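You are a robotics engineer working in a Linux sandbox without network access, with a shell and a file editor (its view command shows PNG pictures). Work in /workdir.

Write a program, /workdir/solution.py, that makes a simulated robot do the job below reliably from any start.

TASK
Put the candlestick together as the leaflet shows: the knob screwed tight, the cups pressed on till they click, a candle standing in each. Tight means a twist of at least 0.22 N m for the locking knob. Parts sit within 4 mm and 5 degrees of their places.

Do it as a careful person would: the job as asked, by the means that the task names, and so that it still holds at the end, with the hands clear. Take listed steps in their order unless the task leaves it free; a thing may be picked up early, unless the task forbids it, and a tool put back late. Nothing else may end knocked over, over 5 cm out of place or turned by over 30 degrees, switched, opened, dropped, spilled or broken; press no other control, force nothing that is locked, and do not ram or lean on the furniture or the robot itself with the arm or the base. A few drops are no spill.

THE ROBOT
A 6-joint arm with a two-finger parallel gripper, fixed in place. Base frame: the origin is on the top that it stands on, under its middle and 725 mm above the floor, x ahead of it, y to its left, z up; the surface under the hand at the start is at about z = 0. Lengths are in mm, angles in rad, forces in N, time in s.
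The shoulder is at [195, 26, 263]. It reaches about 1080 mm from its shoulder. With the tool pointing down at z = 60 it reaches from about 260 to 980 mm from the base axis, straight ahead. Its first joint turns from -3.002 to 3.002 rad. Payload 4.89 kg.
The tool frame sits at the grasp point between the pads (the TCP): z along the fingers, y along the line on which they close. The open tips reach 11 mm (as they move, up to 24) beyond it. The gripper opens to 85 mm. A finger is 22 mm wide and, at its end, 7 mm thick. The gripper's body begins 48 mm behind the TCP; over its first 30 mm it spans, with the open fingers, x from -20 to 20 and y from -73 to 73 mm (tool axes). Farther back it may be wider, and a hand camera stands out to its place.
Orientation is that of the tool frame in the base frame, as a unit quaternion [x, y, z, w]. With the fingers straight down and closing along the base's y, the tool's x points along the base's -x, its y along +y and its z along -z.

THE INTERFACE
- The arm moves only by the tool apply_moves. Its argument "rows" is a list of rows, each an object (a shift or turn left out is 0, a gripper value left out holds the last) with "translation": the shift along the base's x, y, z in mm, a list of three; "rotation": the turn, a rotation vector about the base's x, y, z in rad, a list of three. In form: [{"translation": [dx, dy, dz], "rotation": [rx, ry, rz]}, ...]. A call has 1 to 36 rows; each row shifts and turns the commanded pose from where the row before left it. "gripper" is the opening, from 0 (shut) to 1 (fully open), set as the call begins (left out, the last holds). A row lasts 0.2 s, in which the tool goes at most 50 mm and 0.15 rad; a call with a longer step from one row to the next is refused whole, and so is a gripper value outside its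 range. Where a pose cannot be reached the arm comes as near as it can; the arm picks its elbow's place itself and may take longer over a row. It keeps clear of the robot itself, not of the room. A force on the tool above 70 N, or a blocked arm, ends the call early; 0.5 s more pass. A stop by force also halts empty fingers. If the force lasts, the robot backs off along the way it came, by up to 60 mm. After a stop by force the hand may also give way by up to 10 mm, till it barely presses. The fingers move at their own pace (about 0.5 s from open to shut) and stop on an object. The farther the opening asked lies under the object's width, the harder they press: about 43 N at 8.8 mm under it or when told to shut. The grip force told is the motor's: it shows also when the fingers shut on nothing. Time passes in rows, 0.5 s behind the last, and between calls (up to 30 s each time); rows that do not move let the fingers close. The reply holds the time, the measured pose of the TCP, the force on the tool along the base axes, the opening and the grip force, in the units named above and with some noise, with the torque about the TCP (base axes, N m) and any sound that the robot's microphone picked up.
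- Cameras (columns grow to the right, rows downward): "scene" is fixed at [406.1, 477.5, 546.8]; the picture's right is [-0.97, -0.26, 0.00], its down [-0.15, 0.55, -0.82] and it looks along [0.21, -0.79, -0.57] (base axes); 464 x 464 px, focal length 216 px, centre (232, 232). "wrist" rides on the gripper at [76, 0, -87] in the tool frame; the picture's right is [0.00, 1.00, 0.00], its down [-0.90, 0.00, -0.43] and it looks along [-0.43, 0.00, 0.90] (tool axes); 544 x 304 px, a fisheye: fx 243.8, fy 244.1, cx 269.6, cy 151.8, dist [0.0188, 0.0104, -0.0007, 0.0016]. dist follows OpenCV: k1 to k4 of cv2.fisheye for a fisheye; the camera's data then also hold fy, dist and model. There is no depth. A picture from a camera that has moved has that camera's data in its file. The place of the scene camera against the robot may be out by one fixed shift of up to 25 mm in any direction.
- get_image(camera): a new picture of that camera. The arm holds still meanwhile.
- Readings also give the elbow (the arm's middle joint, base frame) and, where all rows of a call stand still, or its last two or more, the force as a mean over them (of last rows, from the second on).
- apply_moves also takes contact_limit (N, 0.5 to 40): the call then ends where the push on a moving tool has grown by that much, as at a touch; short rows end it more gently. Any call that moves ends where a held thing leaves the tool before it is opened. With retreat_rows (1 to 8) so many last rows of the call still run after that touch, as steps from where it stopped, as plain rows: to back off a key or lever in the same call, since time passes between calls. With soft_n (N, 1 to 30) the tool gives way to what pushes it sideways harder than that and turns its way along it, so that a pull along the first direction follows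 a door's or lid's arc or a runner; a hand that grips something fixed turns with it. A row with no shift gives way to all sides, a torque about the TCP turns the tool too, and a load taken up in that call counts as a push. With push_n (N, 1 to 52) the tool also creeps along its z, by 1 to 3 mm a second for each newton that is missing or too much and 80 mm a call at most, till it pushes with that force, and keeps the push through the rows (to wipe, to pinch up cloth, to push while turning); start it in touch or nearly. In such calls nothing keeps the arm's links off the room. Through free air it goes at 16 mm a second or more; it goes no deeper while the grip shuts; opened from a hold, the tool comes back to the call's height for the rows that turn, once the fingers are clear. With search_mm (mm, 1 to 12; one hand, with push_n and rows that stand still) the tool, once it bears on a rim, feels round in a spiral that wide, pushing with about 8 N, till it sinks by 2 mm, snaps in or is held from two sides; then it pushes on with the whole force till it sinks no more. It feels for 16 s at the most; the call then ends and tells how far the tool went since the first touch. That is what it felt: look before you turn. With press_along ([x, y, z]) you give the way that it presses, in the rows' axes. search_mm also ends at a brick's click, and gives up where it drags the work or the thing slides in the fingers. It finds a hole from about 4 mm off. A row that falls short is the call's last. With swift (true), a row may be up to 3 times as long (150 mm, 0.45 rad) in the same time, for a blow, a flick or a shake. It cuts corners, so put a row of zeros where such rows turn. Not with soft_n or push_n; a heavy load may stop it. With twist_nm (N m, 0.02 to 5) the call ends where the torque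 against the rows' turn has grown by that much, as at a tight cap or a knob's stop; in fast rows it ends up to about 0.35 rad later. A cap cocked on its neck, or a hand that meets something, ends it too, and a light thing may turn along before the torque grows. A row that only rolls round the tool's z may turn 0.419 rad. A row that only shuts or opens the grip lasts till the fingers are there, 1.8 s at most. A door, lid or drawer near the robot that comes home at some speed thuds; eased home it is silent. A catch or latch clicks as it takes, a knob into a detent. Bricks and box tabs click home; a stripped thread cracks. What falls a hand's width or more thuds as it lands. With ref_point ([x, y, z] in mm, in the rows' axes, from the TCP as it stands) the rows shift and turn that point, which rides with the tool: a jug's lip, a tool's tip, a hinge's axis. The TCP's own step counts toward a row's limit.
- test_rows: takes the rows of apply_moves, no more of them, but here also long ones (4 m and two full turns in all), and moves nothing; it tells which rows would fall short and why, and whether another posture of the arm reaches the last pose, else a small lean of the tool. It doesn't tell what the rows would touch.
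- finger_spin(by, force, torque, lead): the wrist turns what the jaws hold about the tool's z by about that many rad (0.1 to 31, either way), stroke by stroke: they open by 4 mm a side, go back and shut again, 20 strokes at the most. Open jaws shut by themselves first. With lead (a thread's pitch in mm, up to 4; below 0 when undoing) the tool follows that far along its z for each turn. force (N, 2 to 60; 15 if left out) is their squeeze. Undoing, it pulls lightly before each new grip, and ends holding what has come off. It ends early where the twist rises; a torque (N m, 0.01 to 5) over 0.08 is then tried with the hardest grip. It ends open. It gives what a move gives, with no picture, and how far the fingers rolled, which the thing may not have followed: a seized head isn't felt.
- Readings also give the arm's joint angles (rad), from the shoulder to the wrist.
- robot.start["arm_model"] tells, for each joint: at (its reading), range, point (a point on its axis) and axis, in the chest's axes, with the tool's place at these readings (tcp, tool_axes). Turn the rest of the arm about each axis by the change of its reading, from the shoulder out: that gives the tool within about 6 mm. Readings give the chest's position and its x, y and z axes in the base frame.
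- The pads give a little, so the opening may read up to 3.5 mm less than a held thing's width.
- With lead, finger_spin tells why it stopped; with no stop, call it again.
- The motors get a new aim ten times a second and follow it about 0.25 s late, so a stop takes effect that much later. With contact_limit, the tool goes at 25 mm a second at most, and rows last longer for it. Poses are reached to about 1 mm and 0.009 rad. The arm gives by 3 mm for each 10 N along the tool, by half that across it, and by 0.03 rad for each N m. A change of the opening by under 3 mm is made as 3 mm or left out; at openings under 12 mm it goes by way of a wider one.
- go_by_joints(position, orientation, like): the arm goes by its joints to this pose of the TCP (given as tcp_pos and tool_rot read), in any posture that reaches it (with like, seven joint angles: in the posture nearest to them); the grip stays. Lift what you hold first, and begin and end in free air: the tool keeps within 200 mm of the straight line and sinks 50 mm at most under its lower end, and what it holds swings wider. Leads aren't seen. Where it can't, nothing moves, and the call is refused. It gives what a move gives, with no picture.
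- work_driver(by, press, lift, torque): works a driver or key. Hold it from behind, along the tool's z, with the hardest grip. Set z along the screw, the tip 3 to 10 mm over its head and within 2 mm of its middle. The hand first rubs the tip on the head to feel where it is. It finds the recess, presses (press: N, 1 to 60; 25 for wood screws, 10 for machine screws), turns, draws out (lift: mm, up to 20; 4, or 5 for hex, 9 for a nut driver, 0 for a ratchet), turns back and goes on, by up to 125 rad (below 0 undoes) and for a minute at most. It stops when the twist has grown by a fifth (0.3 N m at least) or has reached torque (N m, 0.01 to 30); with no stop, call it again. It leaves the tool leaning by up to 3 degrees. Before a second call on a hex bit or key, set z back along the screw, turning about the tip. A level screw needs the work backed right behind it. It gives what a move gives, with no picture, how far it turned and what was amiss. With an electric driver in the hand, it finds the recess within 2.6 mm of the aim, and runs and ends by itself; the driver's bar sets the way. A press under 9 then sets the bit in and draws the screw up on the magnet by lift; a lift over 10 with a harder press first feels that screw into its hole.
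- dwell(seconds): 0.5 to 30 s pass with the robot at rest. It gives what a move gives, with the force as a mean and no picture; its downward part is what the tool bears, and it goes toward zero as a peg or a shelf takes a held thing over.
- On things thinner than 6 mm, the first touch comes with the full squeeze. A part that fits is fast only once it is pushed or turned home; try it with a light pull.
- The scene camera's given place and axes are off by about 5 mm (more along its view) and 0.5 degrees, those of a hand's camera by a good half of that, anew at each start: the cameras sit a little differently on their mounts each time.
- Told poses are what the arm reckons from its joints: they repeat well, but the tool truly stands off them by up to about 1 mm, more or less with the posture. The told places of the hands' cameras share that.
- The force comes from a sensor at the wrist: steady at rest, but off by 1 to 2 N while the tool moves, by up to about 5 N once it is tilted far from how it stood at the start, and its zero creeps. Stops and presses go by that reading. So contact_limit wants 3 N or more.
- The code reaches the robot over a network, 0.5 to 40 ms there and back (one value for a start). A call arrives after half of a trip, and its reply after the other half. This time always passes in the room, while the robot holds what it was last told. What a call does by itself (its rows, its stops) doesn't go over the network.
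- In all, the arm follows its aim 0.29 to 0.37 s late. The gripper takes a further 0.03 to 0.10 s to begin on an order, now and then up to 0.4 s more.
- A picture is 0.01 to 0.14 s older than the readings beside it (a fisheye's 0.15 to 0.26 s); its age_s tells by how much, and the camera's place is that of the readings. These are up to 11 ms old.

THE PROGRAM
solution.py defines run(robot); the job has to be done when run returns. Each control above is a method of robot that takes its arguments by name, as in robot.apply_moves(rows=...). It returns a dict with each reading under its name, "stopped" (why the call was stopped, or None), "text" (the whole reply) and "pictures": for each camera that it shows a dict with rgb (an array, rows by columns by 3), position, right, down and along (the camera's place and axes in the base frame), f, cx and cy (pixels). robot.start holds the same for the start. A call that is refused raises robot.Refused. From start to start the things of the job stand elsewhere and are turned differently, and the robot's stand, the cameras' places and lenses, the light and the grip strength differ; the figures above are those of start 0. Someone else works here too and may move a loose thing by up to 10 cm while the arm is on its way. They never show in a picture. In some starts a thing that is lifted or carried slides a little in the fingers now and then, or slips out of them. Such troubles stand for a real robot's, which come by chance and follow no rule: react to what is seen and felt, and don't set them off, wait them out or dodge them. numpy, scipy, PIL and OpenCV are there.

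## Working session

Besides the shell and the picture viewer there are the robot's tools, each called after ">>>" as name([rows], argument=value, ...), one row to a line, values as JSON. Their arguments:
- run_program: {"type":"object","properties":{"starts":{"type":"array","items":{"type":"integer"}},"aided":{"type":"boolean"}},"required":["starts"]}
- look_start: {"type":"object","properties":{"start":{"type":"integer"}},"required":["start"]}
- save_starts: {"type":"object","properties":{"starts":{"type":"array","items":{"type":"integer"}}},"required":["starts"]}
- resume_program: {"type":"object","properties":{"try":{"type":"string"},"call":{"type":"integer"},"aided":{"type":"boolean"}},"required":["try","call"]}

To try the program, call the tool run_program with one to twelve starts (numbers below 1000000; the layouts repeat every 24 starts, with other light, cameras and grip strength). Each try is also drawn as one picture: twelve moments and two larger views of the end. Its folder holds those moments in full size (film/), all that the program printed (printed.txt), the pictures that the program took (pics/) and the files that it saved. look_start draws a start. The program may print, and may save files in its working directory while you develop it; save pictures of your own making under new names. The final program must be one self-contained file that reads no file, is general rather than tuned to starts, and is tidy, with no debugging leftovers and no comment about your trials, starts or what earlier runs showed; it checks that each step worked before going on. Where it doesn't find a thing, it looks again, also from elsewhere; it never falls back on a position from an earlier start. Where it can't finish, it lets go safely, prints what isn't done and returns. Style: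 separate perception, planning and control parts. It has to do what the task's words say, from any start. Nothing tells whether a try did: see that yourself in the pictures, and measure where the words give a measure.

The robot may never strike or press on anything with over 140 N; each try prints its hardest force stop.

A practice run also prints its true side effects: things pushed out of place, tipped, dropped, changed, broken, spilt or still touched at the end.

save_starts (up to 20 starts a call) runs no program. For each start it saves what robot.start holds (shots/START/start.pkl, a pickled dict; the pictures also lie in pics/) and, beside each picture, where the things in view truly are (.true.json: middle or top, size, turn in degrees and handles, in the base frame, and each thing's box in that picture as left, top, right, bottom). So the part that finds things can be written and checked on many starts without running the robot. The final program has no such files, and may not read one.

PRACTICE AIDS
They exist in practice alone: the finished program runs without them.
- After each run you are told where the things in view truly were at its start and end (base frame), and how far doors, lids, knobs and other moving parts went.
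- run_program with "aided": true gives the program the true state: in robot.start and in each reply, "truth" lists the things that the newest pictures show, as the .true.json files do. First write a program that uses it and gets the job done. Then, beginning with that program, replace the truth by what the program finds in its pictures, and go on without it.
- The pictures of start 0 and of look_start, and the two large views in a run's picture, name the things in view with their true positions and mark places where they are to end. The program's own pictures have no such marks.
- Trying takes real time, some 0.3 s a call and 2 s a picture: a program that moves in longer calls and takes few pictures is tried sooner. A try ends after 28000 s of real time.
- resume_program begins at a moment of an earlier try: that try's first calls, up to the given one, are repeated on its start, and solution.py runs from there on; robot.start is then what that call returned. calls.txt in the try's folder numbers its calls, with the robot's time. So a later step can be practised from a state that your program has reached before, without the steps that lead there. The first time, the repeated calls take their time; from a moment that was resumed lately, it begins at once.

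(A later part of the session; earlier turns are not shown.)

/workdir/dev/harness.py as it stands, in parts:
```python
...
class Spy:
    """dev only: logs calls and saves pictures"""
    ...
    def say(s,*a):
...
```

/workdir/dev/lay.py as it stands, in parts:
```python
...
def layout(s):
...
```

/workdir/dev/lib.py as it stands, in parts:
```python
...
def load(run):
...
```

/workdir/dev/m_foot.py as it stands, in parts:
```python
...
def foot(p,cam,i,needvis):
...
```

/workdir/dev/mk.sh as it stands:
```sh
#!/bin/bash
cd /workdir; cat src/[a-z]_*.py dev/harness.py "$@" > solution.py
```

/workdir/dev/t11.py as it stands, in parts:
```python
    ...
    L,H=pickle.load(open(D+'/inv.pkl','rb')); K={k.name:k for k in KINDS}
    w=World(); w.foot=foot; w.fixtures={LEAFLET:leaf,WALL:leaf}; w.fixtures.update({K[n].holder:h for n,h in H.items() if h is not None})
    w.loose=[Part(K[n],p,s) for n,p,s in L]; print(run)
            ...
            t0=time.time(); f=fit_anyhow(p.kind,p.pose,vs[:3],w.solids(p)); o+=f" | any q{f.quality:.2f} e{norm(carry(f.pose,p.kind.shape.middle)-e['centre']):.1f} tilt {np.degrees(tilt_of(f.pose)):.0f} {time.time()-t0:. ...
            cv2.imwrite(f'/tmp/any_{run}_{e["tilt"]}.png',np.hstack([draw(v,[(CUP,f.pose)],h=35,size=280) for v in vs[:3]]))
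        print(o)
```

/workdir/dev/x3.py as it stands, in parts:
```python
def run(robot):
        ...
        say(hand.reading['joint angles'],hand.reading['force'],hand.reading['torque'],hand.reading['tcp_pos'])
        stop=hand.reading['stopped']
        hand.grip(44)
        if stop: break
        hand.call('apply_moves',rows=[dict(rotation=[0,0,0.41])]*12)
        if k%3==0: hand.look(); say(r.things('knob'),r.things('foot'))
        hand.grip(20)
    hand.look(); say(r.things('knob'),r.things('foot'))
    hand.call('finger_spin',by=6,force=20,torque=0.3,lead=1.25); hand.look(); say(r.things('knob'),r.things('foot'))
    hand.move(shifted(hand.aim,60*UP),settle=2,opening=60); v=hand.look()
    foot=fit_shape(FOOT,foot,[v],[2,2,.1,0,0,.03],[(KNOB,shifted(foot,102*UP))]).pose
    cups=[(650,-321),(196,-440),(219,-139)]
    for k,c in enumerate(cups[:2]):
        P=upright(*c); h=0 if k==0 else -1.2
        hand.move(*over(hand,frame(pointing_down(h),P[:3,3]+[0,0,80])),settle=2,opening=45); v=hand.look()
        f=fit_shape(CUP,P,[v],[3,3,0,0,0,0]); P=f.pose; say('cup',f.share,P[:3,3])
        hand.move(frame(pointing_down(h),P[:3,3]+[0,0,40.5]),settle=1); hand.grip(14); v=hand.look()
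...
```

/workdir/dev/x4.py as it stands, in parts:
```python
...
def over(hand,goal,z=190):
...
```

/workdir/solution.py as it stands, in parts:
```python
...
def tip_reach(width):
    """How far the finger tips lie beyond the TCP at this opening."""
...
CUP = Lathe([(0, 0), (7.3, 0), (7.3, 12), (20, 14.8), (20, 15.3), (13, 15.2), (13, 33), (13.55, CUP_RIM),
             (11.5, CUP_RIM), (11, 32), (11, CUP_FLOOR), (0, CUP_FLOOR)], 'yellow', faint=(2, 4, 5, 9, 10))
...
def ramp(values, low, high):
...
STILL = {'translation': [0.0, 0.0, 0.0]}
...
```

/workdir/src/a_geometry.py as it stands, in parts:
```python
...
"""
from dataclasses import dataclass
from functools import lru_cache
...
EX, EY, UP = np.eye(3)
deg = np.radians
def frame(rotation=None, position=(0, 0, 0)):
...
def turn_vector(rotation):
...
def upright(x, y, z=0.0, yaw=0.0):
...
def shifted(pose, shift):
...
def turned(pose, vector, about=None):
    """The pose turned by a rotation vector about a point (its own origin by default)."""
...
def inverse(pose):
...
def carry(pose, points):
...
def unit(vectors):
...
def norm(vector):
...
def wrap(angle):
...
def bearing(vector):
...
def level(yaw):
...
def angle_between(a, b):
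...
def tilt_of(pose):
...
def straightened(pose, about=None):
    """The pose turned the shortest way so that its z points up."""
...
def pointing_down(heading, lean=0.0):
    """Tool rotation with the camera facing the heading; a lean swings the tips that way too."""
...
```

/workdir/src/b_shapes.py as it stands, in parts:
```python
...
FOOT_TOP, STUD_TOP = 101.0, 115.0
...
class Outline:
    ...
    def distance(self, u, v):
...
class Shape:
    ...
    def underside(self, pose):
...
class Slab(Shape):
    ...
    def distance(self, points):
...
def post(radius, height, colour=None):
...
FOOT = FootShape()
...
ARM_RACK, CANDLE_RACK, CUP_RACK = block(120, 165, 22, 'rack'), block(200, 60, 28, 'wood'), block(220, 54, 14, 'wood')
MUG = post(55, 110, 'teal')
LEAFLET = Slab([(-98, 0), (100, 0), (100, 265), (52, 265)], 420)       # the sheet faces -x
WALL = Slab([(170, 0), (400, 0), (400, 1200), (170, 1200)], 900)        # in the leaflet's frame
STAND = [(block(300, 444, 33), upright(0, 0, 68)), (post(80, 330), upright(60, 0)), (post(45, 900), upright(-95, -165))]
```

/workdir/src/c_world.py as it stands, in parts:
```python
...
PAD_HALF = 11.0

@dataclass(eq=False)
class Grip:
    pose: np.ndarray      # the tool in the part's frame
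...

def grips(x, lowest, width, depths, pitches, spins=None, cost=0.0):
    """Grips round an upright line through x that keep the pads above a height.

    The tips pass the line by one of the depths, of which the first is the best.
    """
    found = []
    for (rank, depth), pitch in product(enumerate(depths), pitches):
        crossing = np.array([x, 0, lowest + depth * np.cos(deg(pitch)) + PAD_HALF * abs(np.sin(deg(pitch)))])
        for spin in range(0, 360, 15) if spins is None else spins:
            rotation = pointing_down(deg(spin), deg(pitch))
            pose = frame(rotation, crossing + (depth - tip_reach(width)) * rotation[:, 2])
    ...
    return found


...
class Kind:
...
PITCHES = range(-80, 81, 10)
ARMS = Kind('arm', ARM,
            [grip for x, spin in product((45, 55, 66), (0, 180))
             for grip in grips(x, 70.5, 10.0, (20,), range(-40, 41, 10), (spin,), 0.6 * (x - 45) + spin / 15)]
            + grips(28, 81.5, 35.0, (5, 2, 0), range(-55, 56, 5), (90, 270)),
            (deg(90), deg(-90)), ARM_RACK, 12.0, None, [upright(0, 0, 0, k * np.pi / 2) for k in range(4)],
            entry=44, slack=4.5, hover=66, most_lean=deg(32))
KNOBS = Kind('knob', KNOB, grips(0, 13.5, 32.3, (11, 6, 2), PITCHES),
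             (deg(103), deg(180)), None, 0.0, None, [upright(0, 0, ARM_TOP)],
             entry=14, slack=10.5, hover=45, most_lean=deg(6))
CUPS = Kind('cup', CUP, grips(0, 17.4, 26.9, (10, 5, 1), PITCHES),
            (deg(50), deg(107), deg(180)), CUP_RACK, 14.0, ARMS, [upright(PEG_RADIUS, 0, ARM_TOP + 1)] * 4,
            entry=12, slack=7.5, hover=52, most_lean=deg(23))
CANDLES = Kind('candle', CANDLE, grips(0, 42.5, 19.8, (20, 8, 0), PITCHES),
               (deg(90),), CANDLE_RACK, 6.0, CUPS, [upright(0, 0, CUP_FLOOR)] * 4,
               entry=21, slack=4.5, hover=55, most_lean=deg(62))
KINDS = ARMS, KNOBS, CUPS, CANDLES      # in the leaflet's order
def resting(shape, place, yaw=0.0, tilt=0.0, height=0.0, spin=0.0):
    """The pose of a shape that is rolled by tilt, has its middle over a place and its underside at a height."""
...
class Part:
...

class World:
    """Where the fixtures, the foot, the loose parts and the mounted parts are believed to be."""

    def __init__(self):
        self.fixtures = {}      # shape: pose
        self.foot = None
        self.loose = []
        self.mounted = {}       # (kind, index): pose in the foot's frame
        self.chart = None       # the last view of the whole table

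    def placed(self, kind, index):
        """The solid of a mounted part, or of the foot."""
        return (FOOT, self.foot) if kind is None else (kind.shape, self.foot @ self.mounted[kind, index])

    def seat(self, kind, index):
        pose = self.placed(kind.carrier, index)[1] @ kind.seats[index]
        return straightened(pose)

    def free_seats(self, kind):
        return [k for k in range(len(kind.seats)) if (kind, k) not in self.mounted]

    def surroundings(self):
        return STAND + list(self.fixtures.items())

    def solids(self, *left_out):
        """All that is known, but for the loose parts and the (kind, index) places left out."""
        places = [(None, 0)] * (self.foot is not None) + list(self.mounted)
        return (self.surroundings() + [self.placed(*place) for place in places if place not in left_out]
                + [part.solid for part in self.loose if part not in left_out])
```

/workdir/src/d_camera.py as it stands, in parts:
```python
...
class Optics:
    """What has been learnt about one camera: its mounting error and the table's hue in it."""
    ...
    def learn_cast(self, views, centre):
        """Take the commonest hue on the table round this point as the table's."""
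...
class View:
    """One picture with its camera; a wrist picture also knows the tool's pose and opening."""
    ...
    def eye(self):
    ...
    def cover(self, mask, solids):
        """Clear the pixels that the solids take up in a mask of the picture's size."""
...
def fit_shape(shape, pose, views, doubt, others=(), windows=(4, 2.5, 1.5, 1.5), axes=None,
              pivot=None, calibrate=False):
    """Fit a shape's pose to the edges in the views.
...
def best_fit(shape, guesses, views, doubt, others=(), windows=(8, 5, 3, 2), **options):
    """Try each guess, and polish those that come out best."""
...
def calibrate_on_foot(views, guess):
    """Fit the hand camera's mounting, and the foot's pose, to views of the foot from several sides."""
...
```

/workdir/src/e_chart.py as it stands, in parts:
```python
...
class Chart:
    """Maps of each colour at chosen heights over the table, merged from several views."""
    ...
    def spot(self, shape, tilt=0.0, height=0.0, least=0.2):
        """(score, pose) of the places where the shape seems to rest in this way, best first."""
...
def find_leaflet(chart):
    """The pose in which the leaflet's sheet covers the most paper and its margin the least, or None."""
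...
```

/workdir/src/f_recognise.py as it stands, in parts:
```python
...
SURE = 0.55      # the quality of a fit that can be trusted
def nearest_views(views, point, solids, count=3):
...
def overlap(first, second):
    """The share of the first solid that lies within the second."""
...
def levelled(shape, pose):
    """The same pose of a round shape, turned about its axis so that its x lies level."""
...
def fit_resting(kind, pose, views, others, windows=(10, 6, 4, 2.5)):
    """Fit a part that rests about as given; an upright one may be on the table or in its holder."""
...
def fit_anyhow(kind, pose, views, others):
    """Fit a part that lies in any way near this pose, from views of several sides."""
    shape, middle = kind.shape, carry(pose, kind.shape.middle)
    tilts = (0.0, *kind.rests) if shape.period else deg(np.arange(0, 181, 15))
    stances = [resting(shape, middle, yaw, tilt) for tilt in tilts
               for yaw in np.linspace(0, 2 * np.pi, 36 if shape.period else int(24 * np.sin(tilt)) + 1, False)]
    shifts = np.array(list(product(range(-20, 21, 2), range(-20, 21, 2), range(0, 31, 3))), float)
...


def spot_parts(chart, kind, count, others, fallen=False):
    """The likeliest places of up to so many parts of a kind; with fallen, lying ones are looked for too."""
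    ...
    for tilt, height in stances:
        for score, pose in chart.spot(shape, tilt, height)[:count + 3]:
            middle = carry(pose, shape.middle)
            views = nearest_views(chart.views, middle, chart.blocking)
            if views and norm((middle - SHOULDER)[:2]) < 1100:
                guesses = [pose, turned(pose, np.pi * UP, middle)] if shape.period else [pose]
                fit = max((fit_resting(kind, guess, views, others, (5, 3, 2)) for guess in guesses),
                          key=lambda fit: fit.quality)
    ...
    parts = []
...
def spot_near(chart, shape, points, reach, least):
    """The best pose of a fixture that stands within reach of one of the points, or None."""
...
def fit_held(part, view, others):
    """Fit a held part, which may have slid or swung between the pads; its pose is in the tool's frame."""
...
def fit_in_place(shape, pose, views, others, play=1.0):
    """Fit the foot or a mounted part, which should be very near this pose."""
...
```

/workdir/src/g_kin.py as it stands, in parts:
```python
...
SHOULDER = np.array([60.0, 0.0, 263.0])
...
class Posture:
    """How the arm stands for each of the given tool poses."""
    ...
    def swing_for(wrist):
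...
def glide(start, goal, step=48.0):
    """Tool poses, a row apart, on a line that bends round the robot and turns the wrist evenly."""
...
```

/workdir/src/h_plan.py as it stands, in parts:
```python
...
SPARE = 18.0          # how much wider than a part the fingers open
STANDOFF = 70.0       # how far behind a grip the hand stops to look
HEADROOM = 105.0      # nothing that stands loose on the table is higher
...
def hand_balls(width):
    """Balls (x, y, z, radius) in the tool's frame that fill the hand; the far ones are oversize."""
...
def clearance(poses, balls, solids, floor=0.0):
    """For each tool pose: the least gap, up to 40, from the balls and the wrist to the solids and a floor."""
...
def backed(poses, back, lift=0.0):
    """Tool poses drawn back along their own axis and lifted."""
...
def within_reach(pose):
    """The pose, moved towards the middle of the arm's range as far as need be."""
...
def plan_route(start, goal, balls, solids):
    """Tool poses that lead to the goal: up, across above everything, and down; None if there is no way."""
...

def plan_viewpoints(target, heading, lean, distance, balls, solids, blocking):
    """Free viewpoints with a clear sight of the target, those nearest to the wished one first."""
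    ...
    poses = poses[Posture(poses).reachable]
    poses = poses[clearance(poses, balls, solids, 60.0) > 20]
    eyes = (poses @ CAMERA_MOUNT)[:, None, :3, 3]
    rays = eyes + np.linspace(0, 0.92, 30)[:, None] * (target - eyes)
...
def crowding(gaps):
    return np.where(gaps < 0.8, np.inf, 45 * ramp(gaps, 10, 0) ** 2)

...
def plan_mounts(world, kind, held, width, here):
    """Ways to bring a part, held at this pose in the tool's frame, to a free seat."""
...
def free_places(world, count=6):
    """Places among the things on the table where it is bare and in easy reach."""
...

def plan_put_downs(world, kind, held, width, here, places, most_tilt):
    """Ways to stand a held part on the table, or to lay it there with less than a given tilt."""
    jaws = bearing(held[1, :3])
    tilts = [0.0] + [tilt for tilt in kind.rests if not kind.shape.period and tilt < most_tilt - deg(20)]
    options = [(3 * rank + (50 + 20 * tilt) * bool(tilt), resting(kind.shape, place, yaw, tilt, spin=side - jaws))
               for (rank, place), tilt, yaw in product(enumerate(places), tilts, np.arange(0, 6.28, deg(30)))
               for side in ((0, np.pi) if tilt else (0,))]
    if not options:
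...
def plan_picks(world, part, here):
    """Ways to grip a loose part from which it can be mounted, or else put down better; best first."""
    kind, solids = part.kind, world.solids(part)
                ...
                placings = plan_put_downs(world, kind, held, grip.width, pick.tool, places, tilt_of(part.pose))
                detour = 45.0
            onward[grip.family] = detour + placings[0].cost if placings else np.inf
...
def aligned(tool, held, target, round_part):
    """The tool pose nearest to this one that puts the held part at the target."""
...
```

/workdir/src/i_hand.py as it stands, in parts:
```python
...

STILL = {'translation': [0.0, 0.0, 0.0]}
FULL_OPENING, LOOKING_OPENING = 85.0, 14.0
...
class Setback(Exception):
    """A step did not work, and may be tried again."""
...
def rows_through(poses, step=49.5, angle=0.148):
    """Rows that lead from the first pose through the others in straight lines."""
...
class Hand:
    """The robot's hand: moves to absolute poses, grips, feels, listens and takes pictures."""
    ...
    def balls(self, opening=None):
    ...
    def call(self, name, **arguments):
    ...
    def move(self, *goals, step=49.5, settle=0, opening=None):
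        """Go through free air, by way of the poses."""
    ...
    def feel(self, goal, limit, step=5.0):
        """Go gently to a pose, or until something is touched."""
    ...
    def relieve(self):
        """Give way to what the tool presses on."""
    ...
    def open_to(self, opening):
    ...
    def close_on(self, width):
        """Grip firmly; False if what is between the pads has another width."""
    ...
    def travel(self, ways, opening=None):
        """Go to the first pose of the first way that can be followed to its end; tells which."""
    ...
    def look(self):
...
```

```bash
cd /workdir; python3 - <<'E'
p='/workdir/src/a_geometry.py'; s=open(p).read()
s=s.replace('from dataclasses import dataclass','import re\nfrom dataclasses import dataclass')
open(p,'w').write(s)

p='/workdir/src/c_world.py'; s=open(p).read()
a=s.index('class World:')
s=s[:a]+'''class World:
    """Where the fixtures, the foot, the loose parts and the mounted parts are believed to be."""

    def __init__(self):
        self.fixtures = {}      # shape: pose
        self.holders = {}       # shape: pose
        self.foot = None
        self.loose = []
        self.mounted = {}       # (kind, index): pose in the foot's frame
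        self.chart = None       # the last view of the whole table

    def placed(self, kind, index):
        """The solid of a mounted part, or of the foot."""
        return (FOOT, self.foot) if kind is None else (kind.shape, self.foot @ self.mounted[kind, index])

    def seat(self, kind, index):
        return straightened(self.placed(kind.carrier, index)[1] @ kind.seats[index])

    def free_seats(self, kind):
        return [index for index in range(len(kind.seats)) if (kind, index) not in self.mounted]

    def surroundings(self):
        return STAND + list(self.fixtures.items())

    def candlestick(self, left_out=()):
        """The solids of the foot and of what is mounted, but for a (kind, index) place."""
        places = [] if self.foot is None else [(None, 0), *self.mounted]
        return [self.placed(*place) for place in places if place != left_out]

    def solids(self, left_out=None):
        """All that is known, but for one loose part."""
        return (self.surroundings() + list(self.holders.items()) + self.candlestick()
                + [part.solid for part in self.loose if part is not left_out])


'''
open(p,'w').write(s)

p='/workdir/src/f_recognise.py'; s=open(p).read()
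s=s.replace('''    stances = [resting(shape, middle, yaw, tilt) for tilt in tilts
''','''    height = shape.underside(pose) - 8 if shape.underside(pose) > 45 else 0.0
    stances = [resting(shape, middle, yaw, tilt, height) for tilt in tilts
''')
s=s.replace('''def spot_parts(chart, kind, count, others, fallen=False):''','''def spot_parts(chart, kind, count, ruled_out, fallen):''')
s=s.replace('''        for score, pose in chart.spot(shape, tilt, height)[:count + 3]:
            middle = carry(pose, shape.middle)
            views = nearest_views(chart.views, middle, chart.blocking)
            if views and norm((middle - SHOULDER)[:2]) < 1100:
''','''        spots = [(score, pose, carry(pose, shape.middle)) for score, pose in chart.spot(shape, tilt, height)]
        spots = [spot for spot in spots if norm((spot[2] - SHOULDER)[:2]) < 1100 and not ruled_out(spot[2])]
        for score, pose, middle in spots[:count + 3]:
            views = nearest_views(chart.views, middle, chart.blocking)
            if views:
''')
s=s.replace("fit_resting(kind, guess, views, others, (5, 3, 2))","fit_resting(kind, guess, views, chart.blocking, (5, 3, 2))")
s+='''def fit_foot(views, guess, others):
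    """Fit the foot near a guess, in whichever way it is turned."""
    plate = fit_shape(FOOT.plate, guess, views, [10, 10, 0.1, 0, 0, 0], [(post(40, FOOT_TOP), guess)], (14, 8, 5, 3))
    guesses = [turned(plate.pose, deg(yaw) * UP) for yaw in range(-45, 45, 9)]
    return best_fit(FOOT, guesses, views, [2, 2, 0.1, 0, 0, 0.1], others, (6, 4, 3))


def sits_at(shape, pose, seat):
    """Whether a part is within the leaflet's 4 mm and 5 degrees of a seat."""
    askew = norm(turn_vector(pose[:3, :3] @ seat[:3, :3].T)) if shape.period else tilt_of(pose)
    return norm(carry(pose, shape.middle) - carry(seat, shape.middle)) < 4 and askew < deg(5)


'''
open(p,'w').write(s)

p='/workdir/src/h_plan.py'; s=open(p).read()
s=s.replace('''def plan_viewpoints(target, heading, lean, distance, balls, solids, blocking):''','''def plan_viewpoints(target, heading, lean, distance, balls, solids, floor):''')
s=s.replace('''    poses = poses[clearance(poses, balls, solids, 60.0) > 20]
''','''    poses = poses[(clearance(poses, balls, solids) > 26) & (clearance(poses, balls, [], floor) > 10)]
    blocking = [(shape, pose) for shape, pose in solids if shape.distance(carry(inverse(pose), target[None]))[0] > 12]
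''')
open(p,'w').write(s)
E
cat > src/j_scout.py <<'E'
# ======================================================================================
# Control: looking for things
# ======================================================================================

def facing(point):
    """The camera's heading over a point when the wrist is not rolled."""
    return float(Posture.swing_for(point))


class Scout:
    """Takes the camera to where things can be seen, and keeps the world up to date."""

    def __init__(self, hand, world):
        self.hand, self.world = hand, world
        self.misses = []        # (kind, place) where a close look showed no such part

    def view(self, target, heading, lean, distance, floor=HEADROOM):
        """A picture of the target from the wished viewpoint or the nearest free one."""
        hand = self.hand
        opening = None if hand.held else LOOKING_OPENING
        poses = plan_viewpoints(target, heading, lean, distance, hand.balls(opening), self.world.solids(), floor)
        hand.travel([[pose] for pose in poses], opening)
        view = hand.look()
        if hand.held:
            view.own_parts.append((hand.held.kind.shape, view.tool @ hand.held.pose))
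        return view

    def overview(self, place, heading):
        """A picture of the table round a place, from high up."""
        offset = (place - SHOULDER) * [1, 1, 0]
        target = SHOULDER * [1, 1, 0] + unit(offset) * np.clip(norm(offset), 330, 700)
        return self.view(target, heading + np.pi * (abs(wrap(heading - facing(target))) > 2.2), -0.3, 420)

    def views_round(self, target, distance, twist=0.0, floor=HEADROOM):
        """Three pictures of the target, from different sides."""
        sides = [(-1.6, -0.3), (0.0, 0.35), (1.6, 0.0)][::1 if Posture(self.hand.pose).roll > 0 else -1]
        return [self.view(target, facing(target) + side + twist, lean, distance, floor) for side, lean in sides]

    def lookouts(self):
        """Places all round the work, to look at when something is missing."""
        home = bearing((self.hand.pose if self.world.foot is None else self.world.foot)[:3, 3] - SHOULDER)
        return [SHOULDER + radius * level(home + swing)
                for swing in (0, 0.6, -0.6, 1.2, -1.2) for radius in (380, 700) if abs(home + swing) < 2.1]

    def survey(self):
        """Find the leaflet and the foot, calibrate the camera on the foot, and find the parts."""
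        hand, world, start = self.hand, self.world, self.hand.pose[:3, 3]
        pictures = hand.robot.start['pictures']
        first = [View(pictures['scene'], Optics()), View(pictures['wrist'], hand.optics, hand.width)]
        views = []
        for side in (0.75, -0.75):
            pose = within_reach(frame(pointing_down(facing(start) + side, -0.15), (*start[:2], 400)))
            hand.move(*glide(hand.pose, pose), settle=2, opening=LOOKING_OPENING)
            views.append(hand.look())
        hand.optics.learn_cast(views, start)
        first[0].optics.learn_cast(first[:1], start)
        leaflet = find_leaflet(Chart(first + views, STAND))
        note('leaflet', leaflet is not None and (leaflet[:2, 3], np.degrees(bearing(leaflet[:3, 0]))))  #DEV
        if leaflet is not None:
            world.fixtures.update({LEAFLET: leaflet, WALL: leaflet})
        views += self.find_foot(first + views, self.calibrate)
        chart = Chart(views, world.surroundings() + world.candlestick())
        racks = [carry(pose, kind.shape.middle) for kind in (CANDLES, ARMS)
                 for _, pose in chart.spot(kind.shape, height=kind.raised, least=0.1)[:1]]
        heading = bearing(racks[0] - racks[-1]) + np.pi / 2 if racks else facing(start)
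        places = racks[:1] + [world.foot[:3, 3]] + racks[1:]
        views += [self.overview(place + 80 * unit((start - place) * [1, 1, 0]), heading) for place in places]
        self.take_stock(views)

    def calibrate(self, guess):
        views = self.views_round(guess[:3, 3] + 90 * UP, 170)
        self.hand.optics.error = np.eye(4)
        return calibrate_on_foot(views, guess), views

    def find_foot(self, views, measure):
        """Spot the foot in these views or in new ones, and measure it from close by; gives the close views."""
        world, tried = self.world, []
        for place in self.lookouts():
            spots = [pose for _, pose in Chart(views, world.surroundings()).spot(FOOT.plate, least=0.12)
                     if 200 < norm((pose[:3, 3] - SHOULDER)[:2]) < 850 and all(norm(pose[:3, 3] - p) > 15 for p in tried)]
            if spots:
                tried.append(spots[0][:3, 3])
                fit, close = measure(spots[0])
                note('foot', tried[-1], fit.quality, fit.pose[:3, 3], self.hand.optics.error[:3, 3])  #DEV
                if fit.quality > SURE:
                    world.foot = fit.pose
                    return close
                views = views + close
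            views = views + [self.overview(place, facing(place) + 0.8)]
        raise Setback('the foot was not found')

    def find_foot_again(self):
        """Find the foot after it has been moved."""
        world, former = self.world, self.world.foot
        top = max(carry(pose, shape.corners)[:, 2].max() for shape, pose in world.candlestick())

        def measure(guess):
            guess = frame(former[:3, :3], guess[:3, 3])
            views = self.views_round(guess[:3, 3] + 90 * UP, top + 120, floor=top)
            return fit_foot(views, guess, [(kind.shape, guess @ pose) for (kind, _), pose in world.mounted.items()]), views

        centre = former[:3, 3]
        self.find_foot([self.view(centre, facing(centre) + side, -0.3, 450, top) for side in (0.8, -0.8)], measure)

    def take_stock(self, views, fallen=None):
        """Find the loose parts anew; those of one kind may have fallen over."""
        world = self.world
        world.chart = chart = Chart(views, world.surroundings() + world.candlestick())
        world.loose = []
        for kind in (ARMS, CANDLES, KNOBS, CUPS):
            def ruled_out(place):
                return sum(other is kind and norm((place - missed)[:2]) < 25 for other, missed in self.misses) > 1

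            count = len(world.free_seats(kind))
            parts = spot_parts(chart, kind, count, ruled_out, kind is fallen) if count else []
            world.loose += parts
            if parts and kind.holder:
                pose = spot_near(chart, kind.holder, [part.middle for part in parts], 500 if kind is CUPS else 100, 0.3)
                if pose is not None:
                    world.holders[kind.holder] = pose
            if kind is CANDLES:
                chart.cover([part.solid for part in parts if part.sure])
        mug = spot_near(chart, MUG, [world.foot[:3, 3]], 900, 0.2)
        if mug is not None:
            world.fixtures[MUG] = mug

    def search(self, kind, near=None):
        """Look over the table again for parts of a kind, first round a given place."""
        world, places = self.world, [] if near is None else [near]
        for place in [part.middle for part in world.loose] + [world.foot[:3, 3]]:
            if all(norm((place - other)[:2]) > 190 for other in places):
                places.append(place)
        views = [self.overview(places[0], facing(places[0]) - 0.9)]
        views += [self.overview(place, facing(place) + 0.9) for place in places]
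        further = self.lookouts()
        while True:
            self.take_stock(views, kind)
            if any(part.kind is kind for part in world.loose):
                return
            if not further:
                raise Setback(f'no loose {kind.name} was found')
            views += [self.overview(place, facing(place) + side) for place, side in zip(further, (0.7, -0.7))]
            further = further[2:]

    def examine(self, part):
        """Look at a loose part from three sides to learn how it lies; False, and forget it, if it is not there."""
        world, kind = self.world, part.kind
        views = self.views_round(part.middle, 230, twist=0.8 * (len(self.misses) % 2))
        for shape, pose in world.holders.items():
            if shape.distance(carry(inverse(pose), part.middle[None]))[0] < 60:
                fit = best_fit(shape, [pose], views, [6, 6, 0.1, 0, 0, 0.06], [other.solid for other in world.loose])
                note('holder', fit.quality, fit.pose[:3, 3] - pose[:3, 3])  #DEV
                world.holders[shape] = fit.pose if fit.quality > 0.3 else pose
        fit = fit_anyhow(kind, part.pose, views, world.solids(part))
        note('examined', kind.name, fit.quality, carry(fit.pose, kind.shape.middle), np.degrees(tilt_of(fit.pose)))  #DEV
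        twin = any(other is not part and overlap(other.solid, (kind.shape, fit.pose)) > 0.5 for other in world.loose)
        if fit.quality < SURE or twin:
            self.misses.append((kind, part.middle))
            world.loose.remove(part)
            return False
        standing = tilt_of(fit.pose) < deg(4) and kind.shape.underside(fit.pose) < 20
        pose = straightened(fit.pose, carry(fit.pose, kind.shape.middle)) if standing else fit.pose
        part.pose, part.sure = levelled(kind.shape, pose), True
        return True

    def confirm(self, kind, index, views):
        """Check that a mounted part sits at its seat; if not, it counts as loose again."""
        world = self.world
        seat = world.placed(kind, index)[1]
        fit = fit_in_place(kind.shape, seat, views, world.candlestick((kind, index)), play=2.0)
        note('confirm', kind.name, index, fit.quality, (inverse(seat) @ fit.pose)[:3, 3], np.degrees(tilt_of(fit.pose)))  #DEV
        if fit.quality > SURE and sits_at(kind.shape, fit.pose, seat):
            return True
        part, was = Part(kind, seat, sure=False), world.mounted.pop((kind, index))
        world.loose.insert(0, part)
        if self.examine(part) and sits_at(kind.shape, part.pose, seat):
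            world.loose.remove(part)
            world.mounted[kind, index] = was
        return (kind, index) in world.mounted


E
cat > src/k_job.py <<'E'
# ======================================================================================
# Control: the job
# ======================================================================================

THREAD_PITCH = 1.25
TIGHT = 0.3             # N m, with some to spare over the 0.22 asked
MOST_SETBACKS = 9       # for each kind of part


class Job:
    """Mounts the parts one by one, in the leaflet's order."""

    def __init__(self, robot):
        self.world = World()
        self.hand = Hand(robot, self.world)
        self.scout = Scout(self.hand, self.world)
        self.failed_grips = []

    def run(self):
        self.scout.survey()
        for kind in KINDS:
            self.mount_all(kind)
        self.inspect()

    def mount_all(self, kind):
        setbacks, lost_at = 0, None
        while self.world.free_seats(kind):
            try:
                if not self.hand.held:
                    if lost_at is not None or not self.parts(kind):
                        near, lost_at = lost_at, None
                        self.scout.search(kind, near)
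                    part = self.parts(kind)[0]
                    if not self.pick(part):
                        lost_at = part.middle
                        raise Setback(f'a {kind.name} is not where it was')
                if not self.mount():
                    setbacks += 0.4
                    self.put_down()
            except (Setback, self.hand.robot.Refused) as setback:
                print(f'{setback}; trying again')
                note('SETBACK', setback)  #DEV
                setbacks += 1
                if isinstance(setback, Slipped):
                    lost_at = setback.part.middle
                self.recover()
            if setbacks > MOST_SETBACKS:
                raise Setback(f'too much went wrong with the {kind.name}s')

    def parts(self, kind):
        return [part for part in self.world.loose if part.kind is kind]

    def recover(self):
        """Come clear of whatever the hand is in."""
        hand = self.hand
        hand.relieve()
        if not hand.held:
            hand.open_to(min(hand.width + 12, 55))
        if hand.pose[2, 3] < 200:
            lift = 25 * bool(hand.held)
            hand.feel(backed(hand.pose, 0, lift), 15)
            hand.feel(backed(hand.pose, 50), 15)

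    def pick(self, part):
        """Take a loose part in hand; False if it is not there."""
        hand, world, kind = self.hand, self.world, part.kind
        examined = False
        for _ in range(5):
            if not part.sure:
                examined = True
                if not self.scout.examine(part):
                    return False
            picks = [pick for pick in plan_picks(world, part, hand.pose)
                     if not any(norm(pick.tool[:3, 3] - tool[:3, 3]) < 8 and norm(pick.tool[:3, :3] - tool[:3, :3]) < 0.3
                                for tool in self.failed_grips[:-1])]
            if not picks:
                world.loose.append(world.loose.pop(world.loose.index(part)))
                part.sure = False
                raise Setback(f'there is no way to grip a {kind.name}')
            pick = picks[hand.travel([[backed(pick.tool, STANDOFF), pick.tool] for pick in picks], picks[0].grip.width + SPARE)]
            fit = fit_resting(kind, part.pose, [hand.look()], world.solids(part))
            moved = carry(fit.pose, kind.shape.middle) - part.middle
            note('pick', kind.name, pick.grip.family, round(pick.cost), fit.quality, moved, part.middle)  #DEV
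            if fit.quality < SURE and not (examined and fit.quality > 0.3):
                part.sure = False
                continue
            if fit.quality >= SURE:
                part.pose = fit.pose if kind.shape.period or tilt_of(part.pose) > 0.3 else shifted(part.pose, moved)
            if norm(moved) < 6 or fit.quality < SURE:
                self.grip(part, pick)
                return True
        raise Setback(f'a {kind.name} could not be seen well')

    def grip(self, part, pick):
        hand, tool = self.hand, part.pose @ pick.grip.pose
        self.failed_grips.append(tool)
        hand.move(backed(tool, STANDOFF - 15), backed(tool, 34), opening=pick.grip.width + SPARE)
        part.sure = False
        hand.feel(tool, 7, step=6)
        note('at grip', hand.pose[:3, 3] - tool[:3, 3])  #DEV
        if norm(hand.pose[:3, 3] - tool[:3, 3]) > 3.5:
            raise Setback(f'the fingers met something on their way to a {part.kind.name}')
        if not hand.close_on(pick.grip.width):
            raise Setback(f'the grip on a {part.kind.name} is {hand.width:.0f} mm wide')
        self.failed_grips.pop()
        self.world.loose.remove(part)
        held = inverse(pick.grip.pose)
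        held[:3, 3] += (tool[:3, 3] - hand.pose[:3, 3]) @ tool[:3, :3] * [1, 0, 1]
        hand.held, hand.held_width = Part(part.kind, held), hand.width
        hand.move(backed(hand.pose, 0, pick.lift), backed(hand.pose, 40, pick.lift), step=16)

    def measure_held(self, view):
        held = self.hand.held
        fit = fit_held(held, view, [])
        note('held', held.kind.name, fit.quality, carry(fit.pose, held.kind.shape.middle) - held.middle, np.degrees(turn_vector(fit.pose[:3, :3] @ held.pose[:3, :3].T)))  #DEV
        if fit.quality > 0.35:
            held.pose = fit.pose
        view.own_parts.append((held.kind.shape, view.tool @ held.pose))

    def measure_carrier(self, kind, index, view):
        """Measure what a part is to be mounted on; False if it is not where it was."""
        world, place = self.world, (kind.carrier, index if kind.carrier else 0)
        shape, pose = world.placed(*place)
        fit = fit_in_place(shape, pose, [view], world.candlestick(place))
        note('carrier', index, fit.quality, (inverse(pose) @ fit.pose)[:3, 3], np.degrees(turn_vector(pose[:3, :3].T @ fit.pose[:3, :3])))  #DEV
        if fit.quality < SURE:
            return False
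        if kind.carrier:
            world.mounted[place] = inverse(world.foot) @ fit.pose
        else:
            world.foot = fit.pose
        return True

    def mount(self):
        """Mount the held part; False if that cannot be done in this grip."""
        hand, world, kind = self.hand, self.world, self.hand.held.kind
        foot_checked, tries = False, 0
        for _ in range(6):
            placings = plan_mounts(world, kind, hand.held.pose, hand.held_width, hand.pose)
            if not placings or tries == 2:
                break
            placing = placings[hand.travel([[backed(p.tool, 0, kind.hover), p.tool] for p in placings])]
            view, planned = hand.look(), hand.held.pose
            self.measure_held(view)
            if not self.measure_carrier(kind, placing.index, view) and not foot_checked:
                foot_checked = True
                self.scout.find_foot_again()
                continue
            tool = aligned(placing.tool, hand.held.pose, world.seat(kind, placing.index), not kind.shape.period)
            if norm(tool[:3, 3] - placing.tool[:3, 3]) > 5 or angle_between(planned[:3, 2], hand.held.pose[:3, 2]) > deg(4):
                continue
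            tries += 1
            if self.insert(kind, tool):
                self.fasten(kind, placing.index, tool)
                return True
            hand.relieve()
            hand.move(backed(tool, 0, kind.hover), step=16)
        return False

    def insert(self, kind, tool):
        """Lower the held part onto its seat, feeling for the way in if it stops short."""
        hand = self.hand

        def height():
            return hand.pose[2, 3] - tool[2, 3]

        hand.clicked = False
        hand.move(backed(tool, 0, kind.entry + 5), step=16, settle=1)
        hand.feel(backed(tool, 0, -3), 5, step=4)
        note('insert', kind.name, height(), hand.pose[:2, 3] - tool[:2, 3])  #DEV
        for _ in range(2):
            if height() > kind.slack:
                before = height()
                hand.run([STILL] * 2, push_n=10, search_mm=2.5, press_along=[0, 0, -1])
                hand.relieve()
                note('searched', height(), hand.pose[:2, 3] - tool[:2, 3])  #DEV
                if height() > before - 2:
                    break
        return height() <= kind.slack

    def fasten(self, kind, index, tool):
        """Make the inserted part fast, let go and check it."""
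        hand, world = self.hand, self.world
        seat = world.seat(kind, index)
        fast = self.screw(seat) if kind is KNOBS else self.press() if kind is CUPS else True
        hand.open_to(hand.held_width + SPARE)
        hand.move(backed(hand.pose, STANDOFF), step=25, settle=2)
        if not fast:
            world.loose.insert(0, Part(kind, seat, sure=False))
            raise Setback(f'a {kind.name} did not go fast')
        world.mounted[kind, index] = inverse(world.foot) @ seat
        if not self.scout.confirm(kind, index, [hand.look()]):
            raise Setback(f'a {kind.name} does not sit right')

    def press(self):
        """Press the cup down, harder each time, until it clicks."""
        hand = self.hand
        for force in (25, 31, 37):
            if not hand.clicked:
                hand.feel(backed(hand.pose, 0, -GIVE[2] * force - 6), force, step=1.5)
                hand.relieve()
        return hand.clicked

    def screw(self, seat):
        """Run the knob down its thread in long strokes, then tighten it."""
        hand, lead = self.hand, THREAD_PITCH / (2 * np.pi)
        start, grip_height = hand.pose, (hand.pose @ inverse(hand.held.pose))[2, 3]
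        grip_height = -carry(hand.held.pose, np.zeros(3)) @ hand.held.pose[:3, 2]
        poses = [shifted(turned(start, -angle * UP, seat[:3, 3]), -(lead * angle + min(angle, 1.0)) * UP)
                 for angle in np.arange(0, 2.5, 0.14)]
        resisted = hand.run(rows_through(poses), twist_nm=0.12)
        for _ in range(14):
            hand.open_to(hand.held_width + 12)
            if resisted:
                break
            tool = frame(pointing_down(facing(seat[:3, 3]) + 2.65), (*seat[:2, 3], hand.pose[2, 3]))
            back = Posture(hand.pose).roll + 2.65
            hand.run(rows_through([turned(hand.pose, share * back * UP) for share in (0, 0.5, 1)], angle=0.41))
            hand.move(tool)
            if not hand.close_on(hand.held_width):
                return False
            resisted = hand.run([{'translation': [0, 0, -0.41 * lead], 'rotation': [0, 0, -0.41]}] * 13, twist_nm=0.1)
        for _ in range(3):
            stopped = hand.call('finger_spin', by=6, force=20, torque=TIGHT, lead=THREAD_PITCH)
            note('knob', hand.pose[2, 3] - grip_height - seat[2, 3])  #DEV
            if stopped and 'torque asked' in stopped:
                return abs(hand.pose[2, 3] - grip_height - seat[2, 3]) < 3.5
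        return False

    def put_down(self):
        """Set the held part on the table, upright if possible, to grip it anew."""
        hand, world, kind = self.hand, self.world, self.hand.held.kind
        places = free_places(world)
        for attempt in range(3):
            planned = hand.held.pose
            placings = plan_put_downs(world, kind, planned, hand.held_width, hand.pose, places, np.inf)
            if not placings:
                raise Setback(f'there is no place to put a {kind.name} down')
            placing = placings[hand.travel([[backed(p.tool, 0, 50), p.tool] for p in placings])]
            self.measure_held(hand.look())
            if angle_between(planned[:3, 2], hand.held.pose[:3, 2]) < deg(5):
                break
        target = placing.tool @ planned
        tool = aligned(placing.tool, hand.held.pose, target, not kind.shape.period)
        hand.move(backed(tool, 0, 9), step=20, settle=1)
        hand.feel(backed(tool, 0, -4), 4, step=2)
        note('put down', kind.name, np.degrees(tilt_of(target)), hand.pose[:3, 3] - tool[:3, 3])  #DEV
        hand.open_to(hand.held_width + SPARE)
        world.loose.insert(0, Part(kind, levelled(kind.shape, target), sure=tilt_of(target) < 0.1))
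        hand.move(backed(hand.pose, STANDOFF), step=20)

    def inspect(self):
        """Look at the finished candlestick, and put back any candle that does not stand in its cup."""
        world = self.world
        views = self.scout.views_round(world.foot[:3, 3] + 130 * UP, 330, floor=225)
        for kind, index in list(world.mounted):
            self.scout.confirm(kind, index, views)
        self.mount_all(CANDLES)

    def finish(self):
        """Let go of anything that is still held, and take the hand up and clear."""
        hand = self.hand
        if hand.held:
            self.put_down()
        hand.travel([[within_reach(shifted(hand.pose, max(0.0, 330 - hand.pose[2, 3]) * UP))]])

    def left_to_do(self):
        return [f'{len(self.world.free_seats(kind))} {kind.name}(s)' for kind in KINDS if self.world.free_seats(kind)]


def run(robot):
    robot = spy(robot)  #DEV
    job = Job(robot)
    for step in (job.run, job.finish):
        try:
            step()
        except (Setback, robot.Refused) as setback:
            print(f'Stopped: {setback}.')
    left = job.left_to_do()
    print(f'Not mounted: {", ".join(left)}.' if left else 'The candlestick is put together.')
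E
cat >> dev/harness.py <<'E'
_SPY=[]
def spy(robot):
    _SPY.append(Spy(robot)); return _SPY[-1]
def _fmt(x):
    if isinstance(x,(float,np.floating)): return f'{x:.2f}'
    if isinstance(x,np.ndarray): return '['+' '.join(f'{v:.1f}' for v in x.ravel())+']'
    if isinstance(x,(tuple,list)): return '('+' '.join(_fmt(v) for v in x)+')'
    return str(x)
def note(*a):
    if _SPY: _SPY[-1].say(*[_fmt(x) for x in a])
E
cat > dev/t12.py <<'E'
from lib import *
KN={'candlestick arm':ARMS,'taper candle':CANDLES,'locking knob':KNOBS,'candle cup':CUPS}
class FakeChart:
    X,Y=Chart.X,Chart.Y
    def layer(s,*a): return np.ones(s.X.shape,np.float32)
def world_of(s):
    T=layout(s); w=World(); w.chart=FakeChart()
    R=glob.glob(f'/workdir/runs/01[12]_start{s}')
    if R: T=pickle.load(open(R[0]+'/truth.pkl','rb'))
    for t in T:
        n=t['name']; c=t['centre']; y=deg(t['yaw'])
        if n in KN:
            k=KN[n]
            if t['tilt']<3: w.loose.append(Part(k,resting(k.shape,c,y*bool(k.shape.period),0,t['foot_top_z'][0])))
            else: w.loose.append(Part(k,pickle.load(open(f'/tmp/any_{os.path.basename(R[0])}_{t["tilt"]}.pkl','rb'))))
        elif 'foot' in n: w.foot=upright(*c[:2],0,y)
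        elif n=='leaflet': L=upright(*c[:2],0,y+np.pi/2); w.fixtures.update({LEAFLET:L,WALL:L})
        elif n=='arm holder': w.holders[ARM_RACK]=upright(*c[:2],0,y+np.pi/2)
        elif n=='cup holder': w.holders[CUP_RACK]=upright(*c[:2],0,y)
        elif n=='candle holder': w.holders[CANDLE_RACK]=upright(*c[:2],0,y)
    return w
if __name__=='__main__':
  for s in map(int,sys.argv[1:]):
    w=world_of(s); here=frame(pointing_down(0),(450,-200,300)); out=[]; t0=time.time()
    for k in KINDS:
        out.append(k.name+':')
        for p in [p for p in w.loose if p.kind is k]:
            P=plan_picks(w,p,here)
            if not P: out.append(f'NONE{p.middle.round()}T{np.degrees(tilt_of(p.pose)):.0f}'); continue
            b=P[0]; w.loose.remove(p); M=plan_mounts(w,k,inverse(b.grip.pose),b.grip.width,b.tool)
            r=plan_route(here,backed(b.tool,STANDOFF),hand_balls(45),w.solids())
            o=f'{b.cost:.0f}'+(f'{b.grip.family[1:3]}' if b.grip.family[2] else '')+('R' if b.grip.family[3]==180 else '')+('' if r else 'NOROUTE')
            if tilt_of(p.pose)>.1: o+=f'T{np.degrees(tilt_of(p.pose)):.0f}lean{180-np.degrees(tilt_of(b.tool)):.0f}'
            if not M:
                M=plan_put_downs(w,k,inverse(b.grip.pose),b.grip.width,b.tool,free_places(w),tilt_of(p.pose)); o+=f'->down{np.degrees(tilt_of(M[0].tool@inverse(b.grip.pose))):.0f}'
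            out.append(o); here=backed(M[0].tool,0,60)
            i=M[0].index if M[0].index is not None else w.free_seats(k)[0]
            w.mounted[k,i]=inverse(w.foot)@w.seat(k,i)
        for i in w.free_seats(k): w.mounted[k,i]=inverse(w.foot)@w.seat(k,i)
    print(s,' '.join(out),f'{time.time()-t0:.0f}s')
E
sed -i "s|^            cv2.imwrite(f'/tmp/any_|            pickle.dump(levelled(CUP,f.pose),open(f'/tmp/any_{run}_{e[\"tilt\"]}.pkl','wb')); cv2.imwrite(f'/tmp/any_|; s/w.fixtures.update({K\[n\]/w.holders.update({K[n]/" dev/t11.py
cd dev; (python t11.py 011_start1 011_start4 012_start5 > /tmp/o1 & python t11.py 011_start10 012_start6 >/tmp/o2; wait); (python t12.py $(seq 0 11) >/tmp/o1 2>&1 & python t12.py $(seq 12 23) > /tmp/o2 2>&1; wait); cat /tmp/o1 /tmp/o2
```

```text
0 arm: 36(20, -10) 38(20, -10) 37 42 knob: 6 cup: 0 1 3 10(10, -10) candle: 1 0 0 1 17s
1 arm: 38 35 37 43 knob: 57(11, 20)->down0 cup: 164(1, 80)T108lean28->down50 57(10, -30)->down0 1 3 candle: 1 0 0 24(8, -30) 19s
2 arm: 15 11 16 20 knob: 0 cup: 1 1 10(10, 20) 3 candle: 6(20, -10) 0 0 0 18s
3 arm: 32 34 37 42 knob: 6 cup: 1 1 3 3 candle: 2 0 0 0 20s
4 arm: 33 34 37 50R knob: 2 cup: NONE[ 305. -481.   19.]T94 1 5(10, -10) 2 candle: 2 0 0 0 20s
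5 arm: 36(20, -10) 38(20, -10) 39 48R knob: 49(11, -10)->down0 cup: 6 1 4 67(10, 40)T50lean10->down0 candle: 0 1 0 0 17s
6 arm: 35 34 37 46(20, -10) knob: 0 cup: 165(1, 70)T110lean40->down50 10(10, -20) 1 3 candle: 0 0 0 0 24s
7 arm: 32 34 37 40 knob: 6 cup: 1 5(10, -10) 3 3 candle: 1 0 0 0 24s
8 arm: 37 34 37 43 knob: 0 cup: 1 7(10, -10) 1 7(10, 10) candle: 1 0 0 0 18s
9 arm: 16(20, -10) 12 14 17 knob: 0 cup: 1 10(10, -20) 5(10, -10) 3 candle: 0 0 0 0 14s
10 arm: 33 34 41(20, 10) 47->down0 knob: 2 cup: 68(10, 50)T67lean17->down0 67(10, 50)T50lean0->down0 0 10(10, -20) candle: 2 0 2 4 29s
11 arm: 15 11 16(20, -10) 18 knob: 0 cup: 2 6(10, -10) 67(10, 50)->down0 1 candle: 31(0, -30) 5 0 0 15s
12 arm: 40 34 40 47R knob: 3 cup: 1 58(10, -30)->down0 58(10, -30)->down0 2 candle: 1 0 1 6(20, -10) 18s
13 arm: 13(20, -10) 13(20, -10) 15(20, -10) 19(20, -10) knob: 5 cup: 0 1 1 13(10, -20) candle: 0 0 0 0 15s
14 arm: 8 11 14 25R knob: 1 cup: 1 1 34(10, -20) 4 candle: 1 0 0 0 21s
15 arm: 13 12 14 17 knob: 0 cup: 1 1 6(10, -10) 4 candle: 0 0 0 4(20, 10) 19s
16 arm: 33 34 38 42 knob: 66(11, -30)->down0 cup: 0 1 2 5 candle: 3 0 1 0 26s
17 arm: 10 11 13 25R knob: 1 cup: 1 9(10, -20) 2 4 candle: 2 0 0 0 18s
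18 arm: 13 11 14 15 knob: 9 cup: 1 2 10(10, -10) 2 candle: 1 0 0 0 23s
19 arm: 12 11 14 15 knob: 0 cup: 10(10, 20) 9(10, -20) 6(10, -10) 7(10, -10) candle: 0 0 0 0 22s
20 arm: 37 34 37 43 knob: 0 cup: 1 1 5 3 candle: 1 0 0 0 22s
21 arm: 11(20, -10) 12 16 20 knob: 55(11, -10)->down0 cup: 1 6(10, -10) 2 6 candle: 2 0 0 0 16s
22 arm: 39 34 39 47->down0 knob: 1 cup: 1 5(10, -10) 6(10, -10) 5 candle: 1 0 1 0 23s
23 arm: 33 34 37 47->down0 knob: 35 cup: 1 2 1 12(10, 10) candle: 3 0 0 0 27s
```

```bash
cd /workdir; python3 - <<'E'
p='/workdir/src/c_world.py'; s=open(p).read()
a=s.index('def grips('); b=s.index('@dataclass(eq=False)\nclass Kind')
s=s[:a]+'''def grips(x, height, width, depths, pitches, spins=None, cost=0.0, centred=False):
    """Grips round an upright line through x, with the pads above a height or centred on it.

    The tips pass the line by one of the depths, of which the first is the best.
    """
    found = []
    for (rank, depth), pitch in product(enumerate(depths), pitches):
        rise = 0.0 if centred else depth * np.cos(deg(pitch)) + PAD_HALF * abs(np.sin(deg(pitch)))
        for spin in range(0, 360, 15) if spins is None else spins:
            rotation = pointing_down(deg(spin), deg(pitch))
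            pose = frame(rotation, (x, 0, height + rise) + (depth - tip_reach(width)) * rotation[:, 2])
            found.append(Grip(pose, width, cost + 8 * rank ** 2 + 0.4 * abs(pitch) + 6 * bool(pitch),
                              (x, depth, pitch, spins and spin, width)))
    return found


'''+s[b:]
s=s.replace('''CUPS = Kind('cup', CUP, grips(0, 17.4, 26.9, (10, 5, 1), PITCHES),
''','''CUPS = Kind('cup', CUP, grips(0, 17.4, 26.9, (10, 5, 2), PITCHES)
            + grips(0, 15.0, 39.0, (9,), [side * pitch for side in (1, -1) for pitch in range(60, 131, 10)], cost=60, centred=True),
''')
open(p,'w').write(s)
p='/workdir/src/h_plan.py'; s=open(p).read()
s=s.replace("45 * ramp(gaps, 10, 0) ** 2)","25 * ramp(gaps, 2.2, 0.8) + 10 * ramp(gaps, 12, 0))")
s=s.replace("detour = 45.0","detour = 60.0")
s=s.replace('''def plan_put_downs(world, kind, held, width, here, places, most_tilt):
    """Ways to stand a held part on the table, or to lay it there with less than a given tilt."""''','''def plan_put_downs(world, kind, held, width, here, places, former_tilt):
    """Ways to stand a held part on the table or to lay it there, if possible with less tilt than it had."""''')
s=s.replace('''    tilts = [0.0] + [tilt for tilt in kind.rests if not kind.shape.period and tilt < most_tilt - deg(20)]
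    options = [(3 * rank + (50 + 20 * tilt) * bool(tilt), resting(kind.shape, place, yaw, tilt, spin=side - jaws))
               for (rank, place), tilt, yaw in product(enumerate(places), tilts, np.arange(0, 6.28, deg(30)))
''','''    tilts = {0.0: 0.0} | {tilt: 50 + 20 * tilt + 150 * (tilt > former_tilt - deg(20))
                          for tilt in kind.rests if not kind.shape.period}
    options = [(3 * rank + tilts[tilt], resting(kind.shape, place, yaw, tilt, spin=side - jaws))
               for (rank, place), tilt, yaw in product(enumerate(places), tilts, np.arange(0, 6.28, deg(30)))
''')
open(p,'w').write(s)
p='/workdir/src/k_job.py'; s=open(p).read()
s=s.replace('''        start, grip_height = hand.pose, (hand.pose @ inverse(hand.held.pose))[2, 3]
        grip_height = -carry(hand.held.pose, np.zeros(3)) @ hand.held.pose[:3, 2]
''','''        start, grip_height = hand.pose, inverse(hand.held.pose)[2, 3]
''')
open(p,'w').write(s)
E
cd dev; (python t12.py 0 1 4 5 6 10 >/tmp/o1 2>&1 & python t12.py 11 12 14 16 22 23 > /tmp/o2 2>&1; wait); cat /tmp/o1 /tmp/o2; cd ..; dev/mk.sh; python3 -c "import ast;ast.parse(open('solution.py').read())"; python3 -m pyflakes solution.py; git add -A >/dev/null; git commit -qm "first full program"
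```

```text
0 arm: 25(20, -10) 27(20, -10) 18 24 knob: 6 cup: 0 1 3 16(10, -10) candle: 0 0 0 1 16s
1 arm: 19 17 19 25 knob: 78(11, 20)->down0 cup: 182(5, 80)T108lean28->down50 80(10, -30)->down0 1 3 candle: 1 0 2 27(8, 10)NOROUTE 17s
4 arm: 15 16 20 32R knob: 2 cup: 278(9, -100)T94lean6->down50 1 12(10, 10) 5 candle: 3 0 0 0 15s
5 arm: 25(20, -10) 23 21 29R knob: 70(11, -10)->down0 cup: 7 2 2 88(10, 40)T50lean10->down0 candle: 0 1 0 0 16s
6 arm: 16 16 19 30 knob: 0 cup: 179(5, 70)T110lean40->down50 16(10, -20) 1 3 candle: 1 0 0 0 18s
10 arm: 15 16 30(20, 10) 41(20, -10)R knob: 2 cup: 89(10, 50)T67lean17->down0 88(10, 50)T50lean0->down0 0 16(10, -20) candle: 2 0 2 4 25s
11 arm: 16 13 16 17 knob: 0 cup: 2 14(10, -10) 89(10, 50)->down0 1 candle: 29(8, 10) 6 0 0 15s
12 arm: 22 16 22 29R knob: 2 cup: 1 80(10, -30)->down0 79(10, -30)->down0 4 candle: 1 0 2 13(20, -10) 17s
14 arm: 10 12 15 24R knob: 2 cup: 1 1 23(10, -20) 4 candle: 1 0 0 0 16s
16 arm: 15 16 20 25 knob: 88(11, -40)->down0 cup: 0 1 2 5 candle: 3 0 0 0 19s
22 arm: 19 16 20 30R knob: 1 cup: 1 13(10, -10) 12(10, -10) 5 candle: 1 0 0 0 18s
23 arm: 15 16 19 31 knob: 20 cup: 1 2 1 18(10, 10) candle: 3 0 0 0 20s
python3.13: No module named pyflakes
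bash: git: command not found
bash: git: command not found
```

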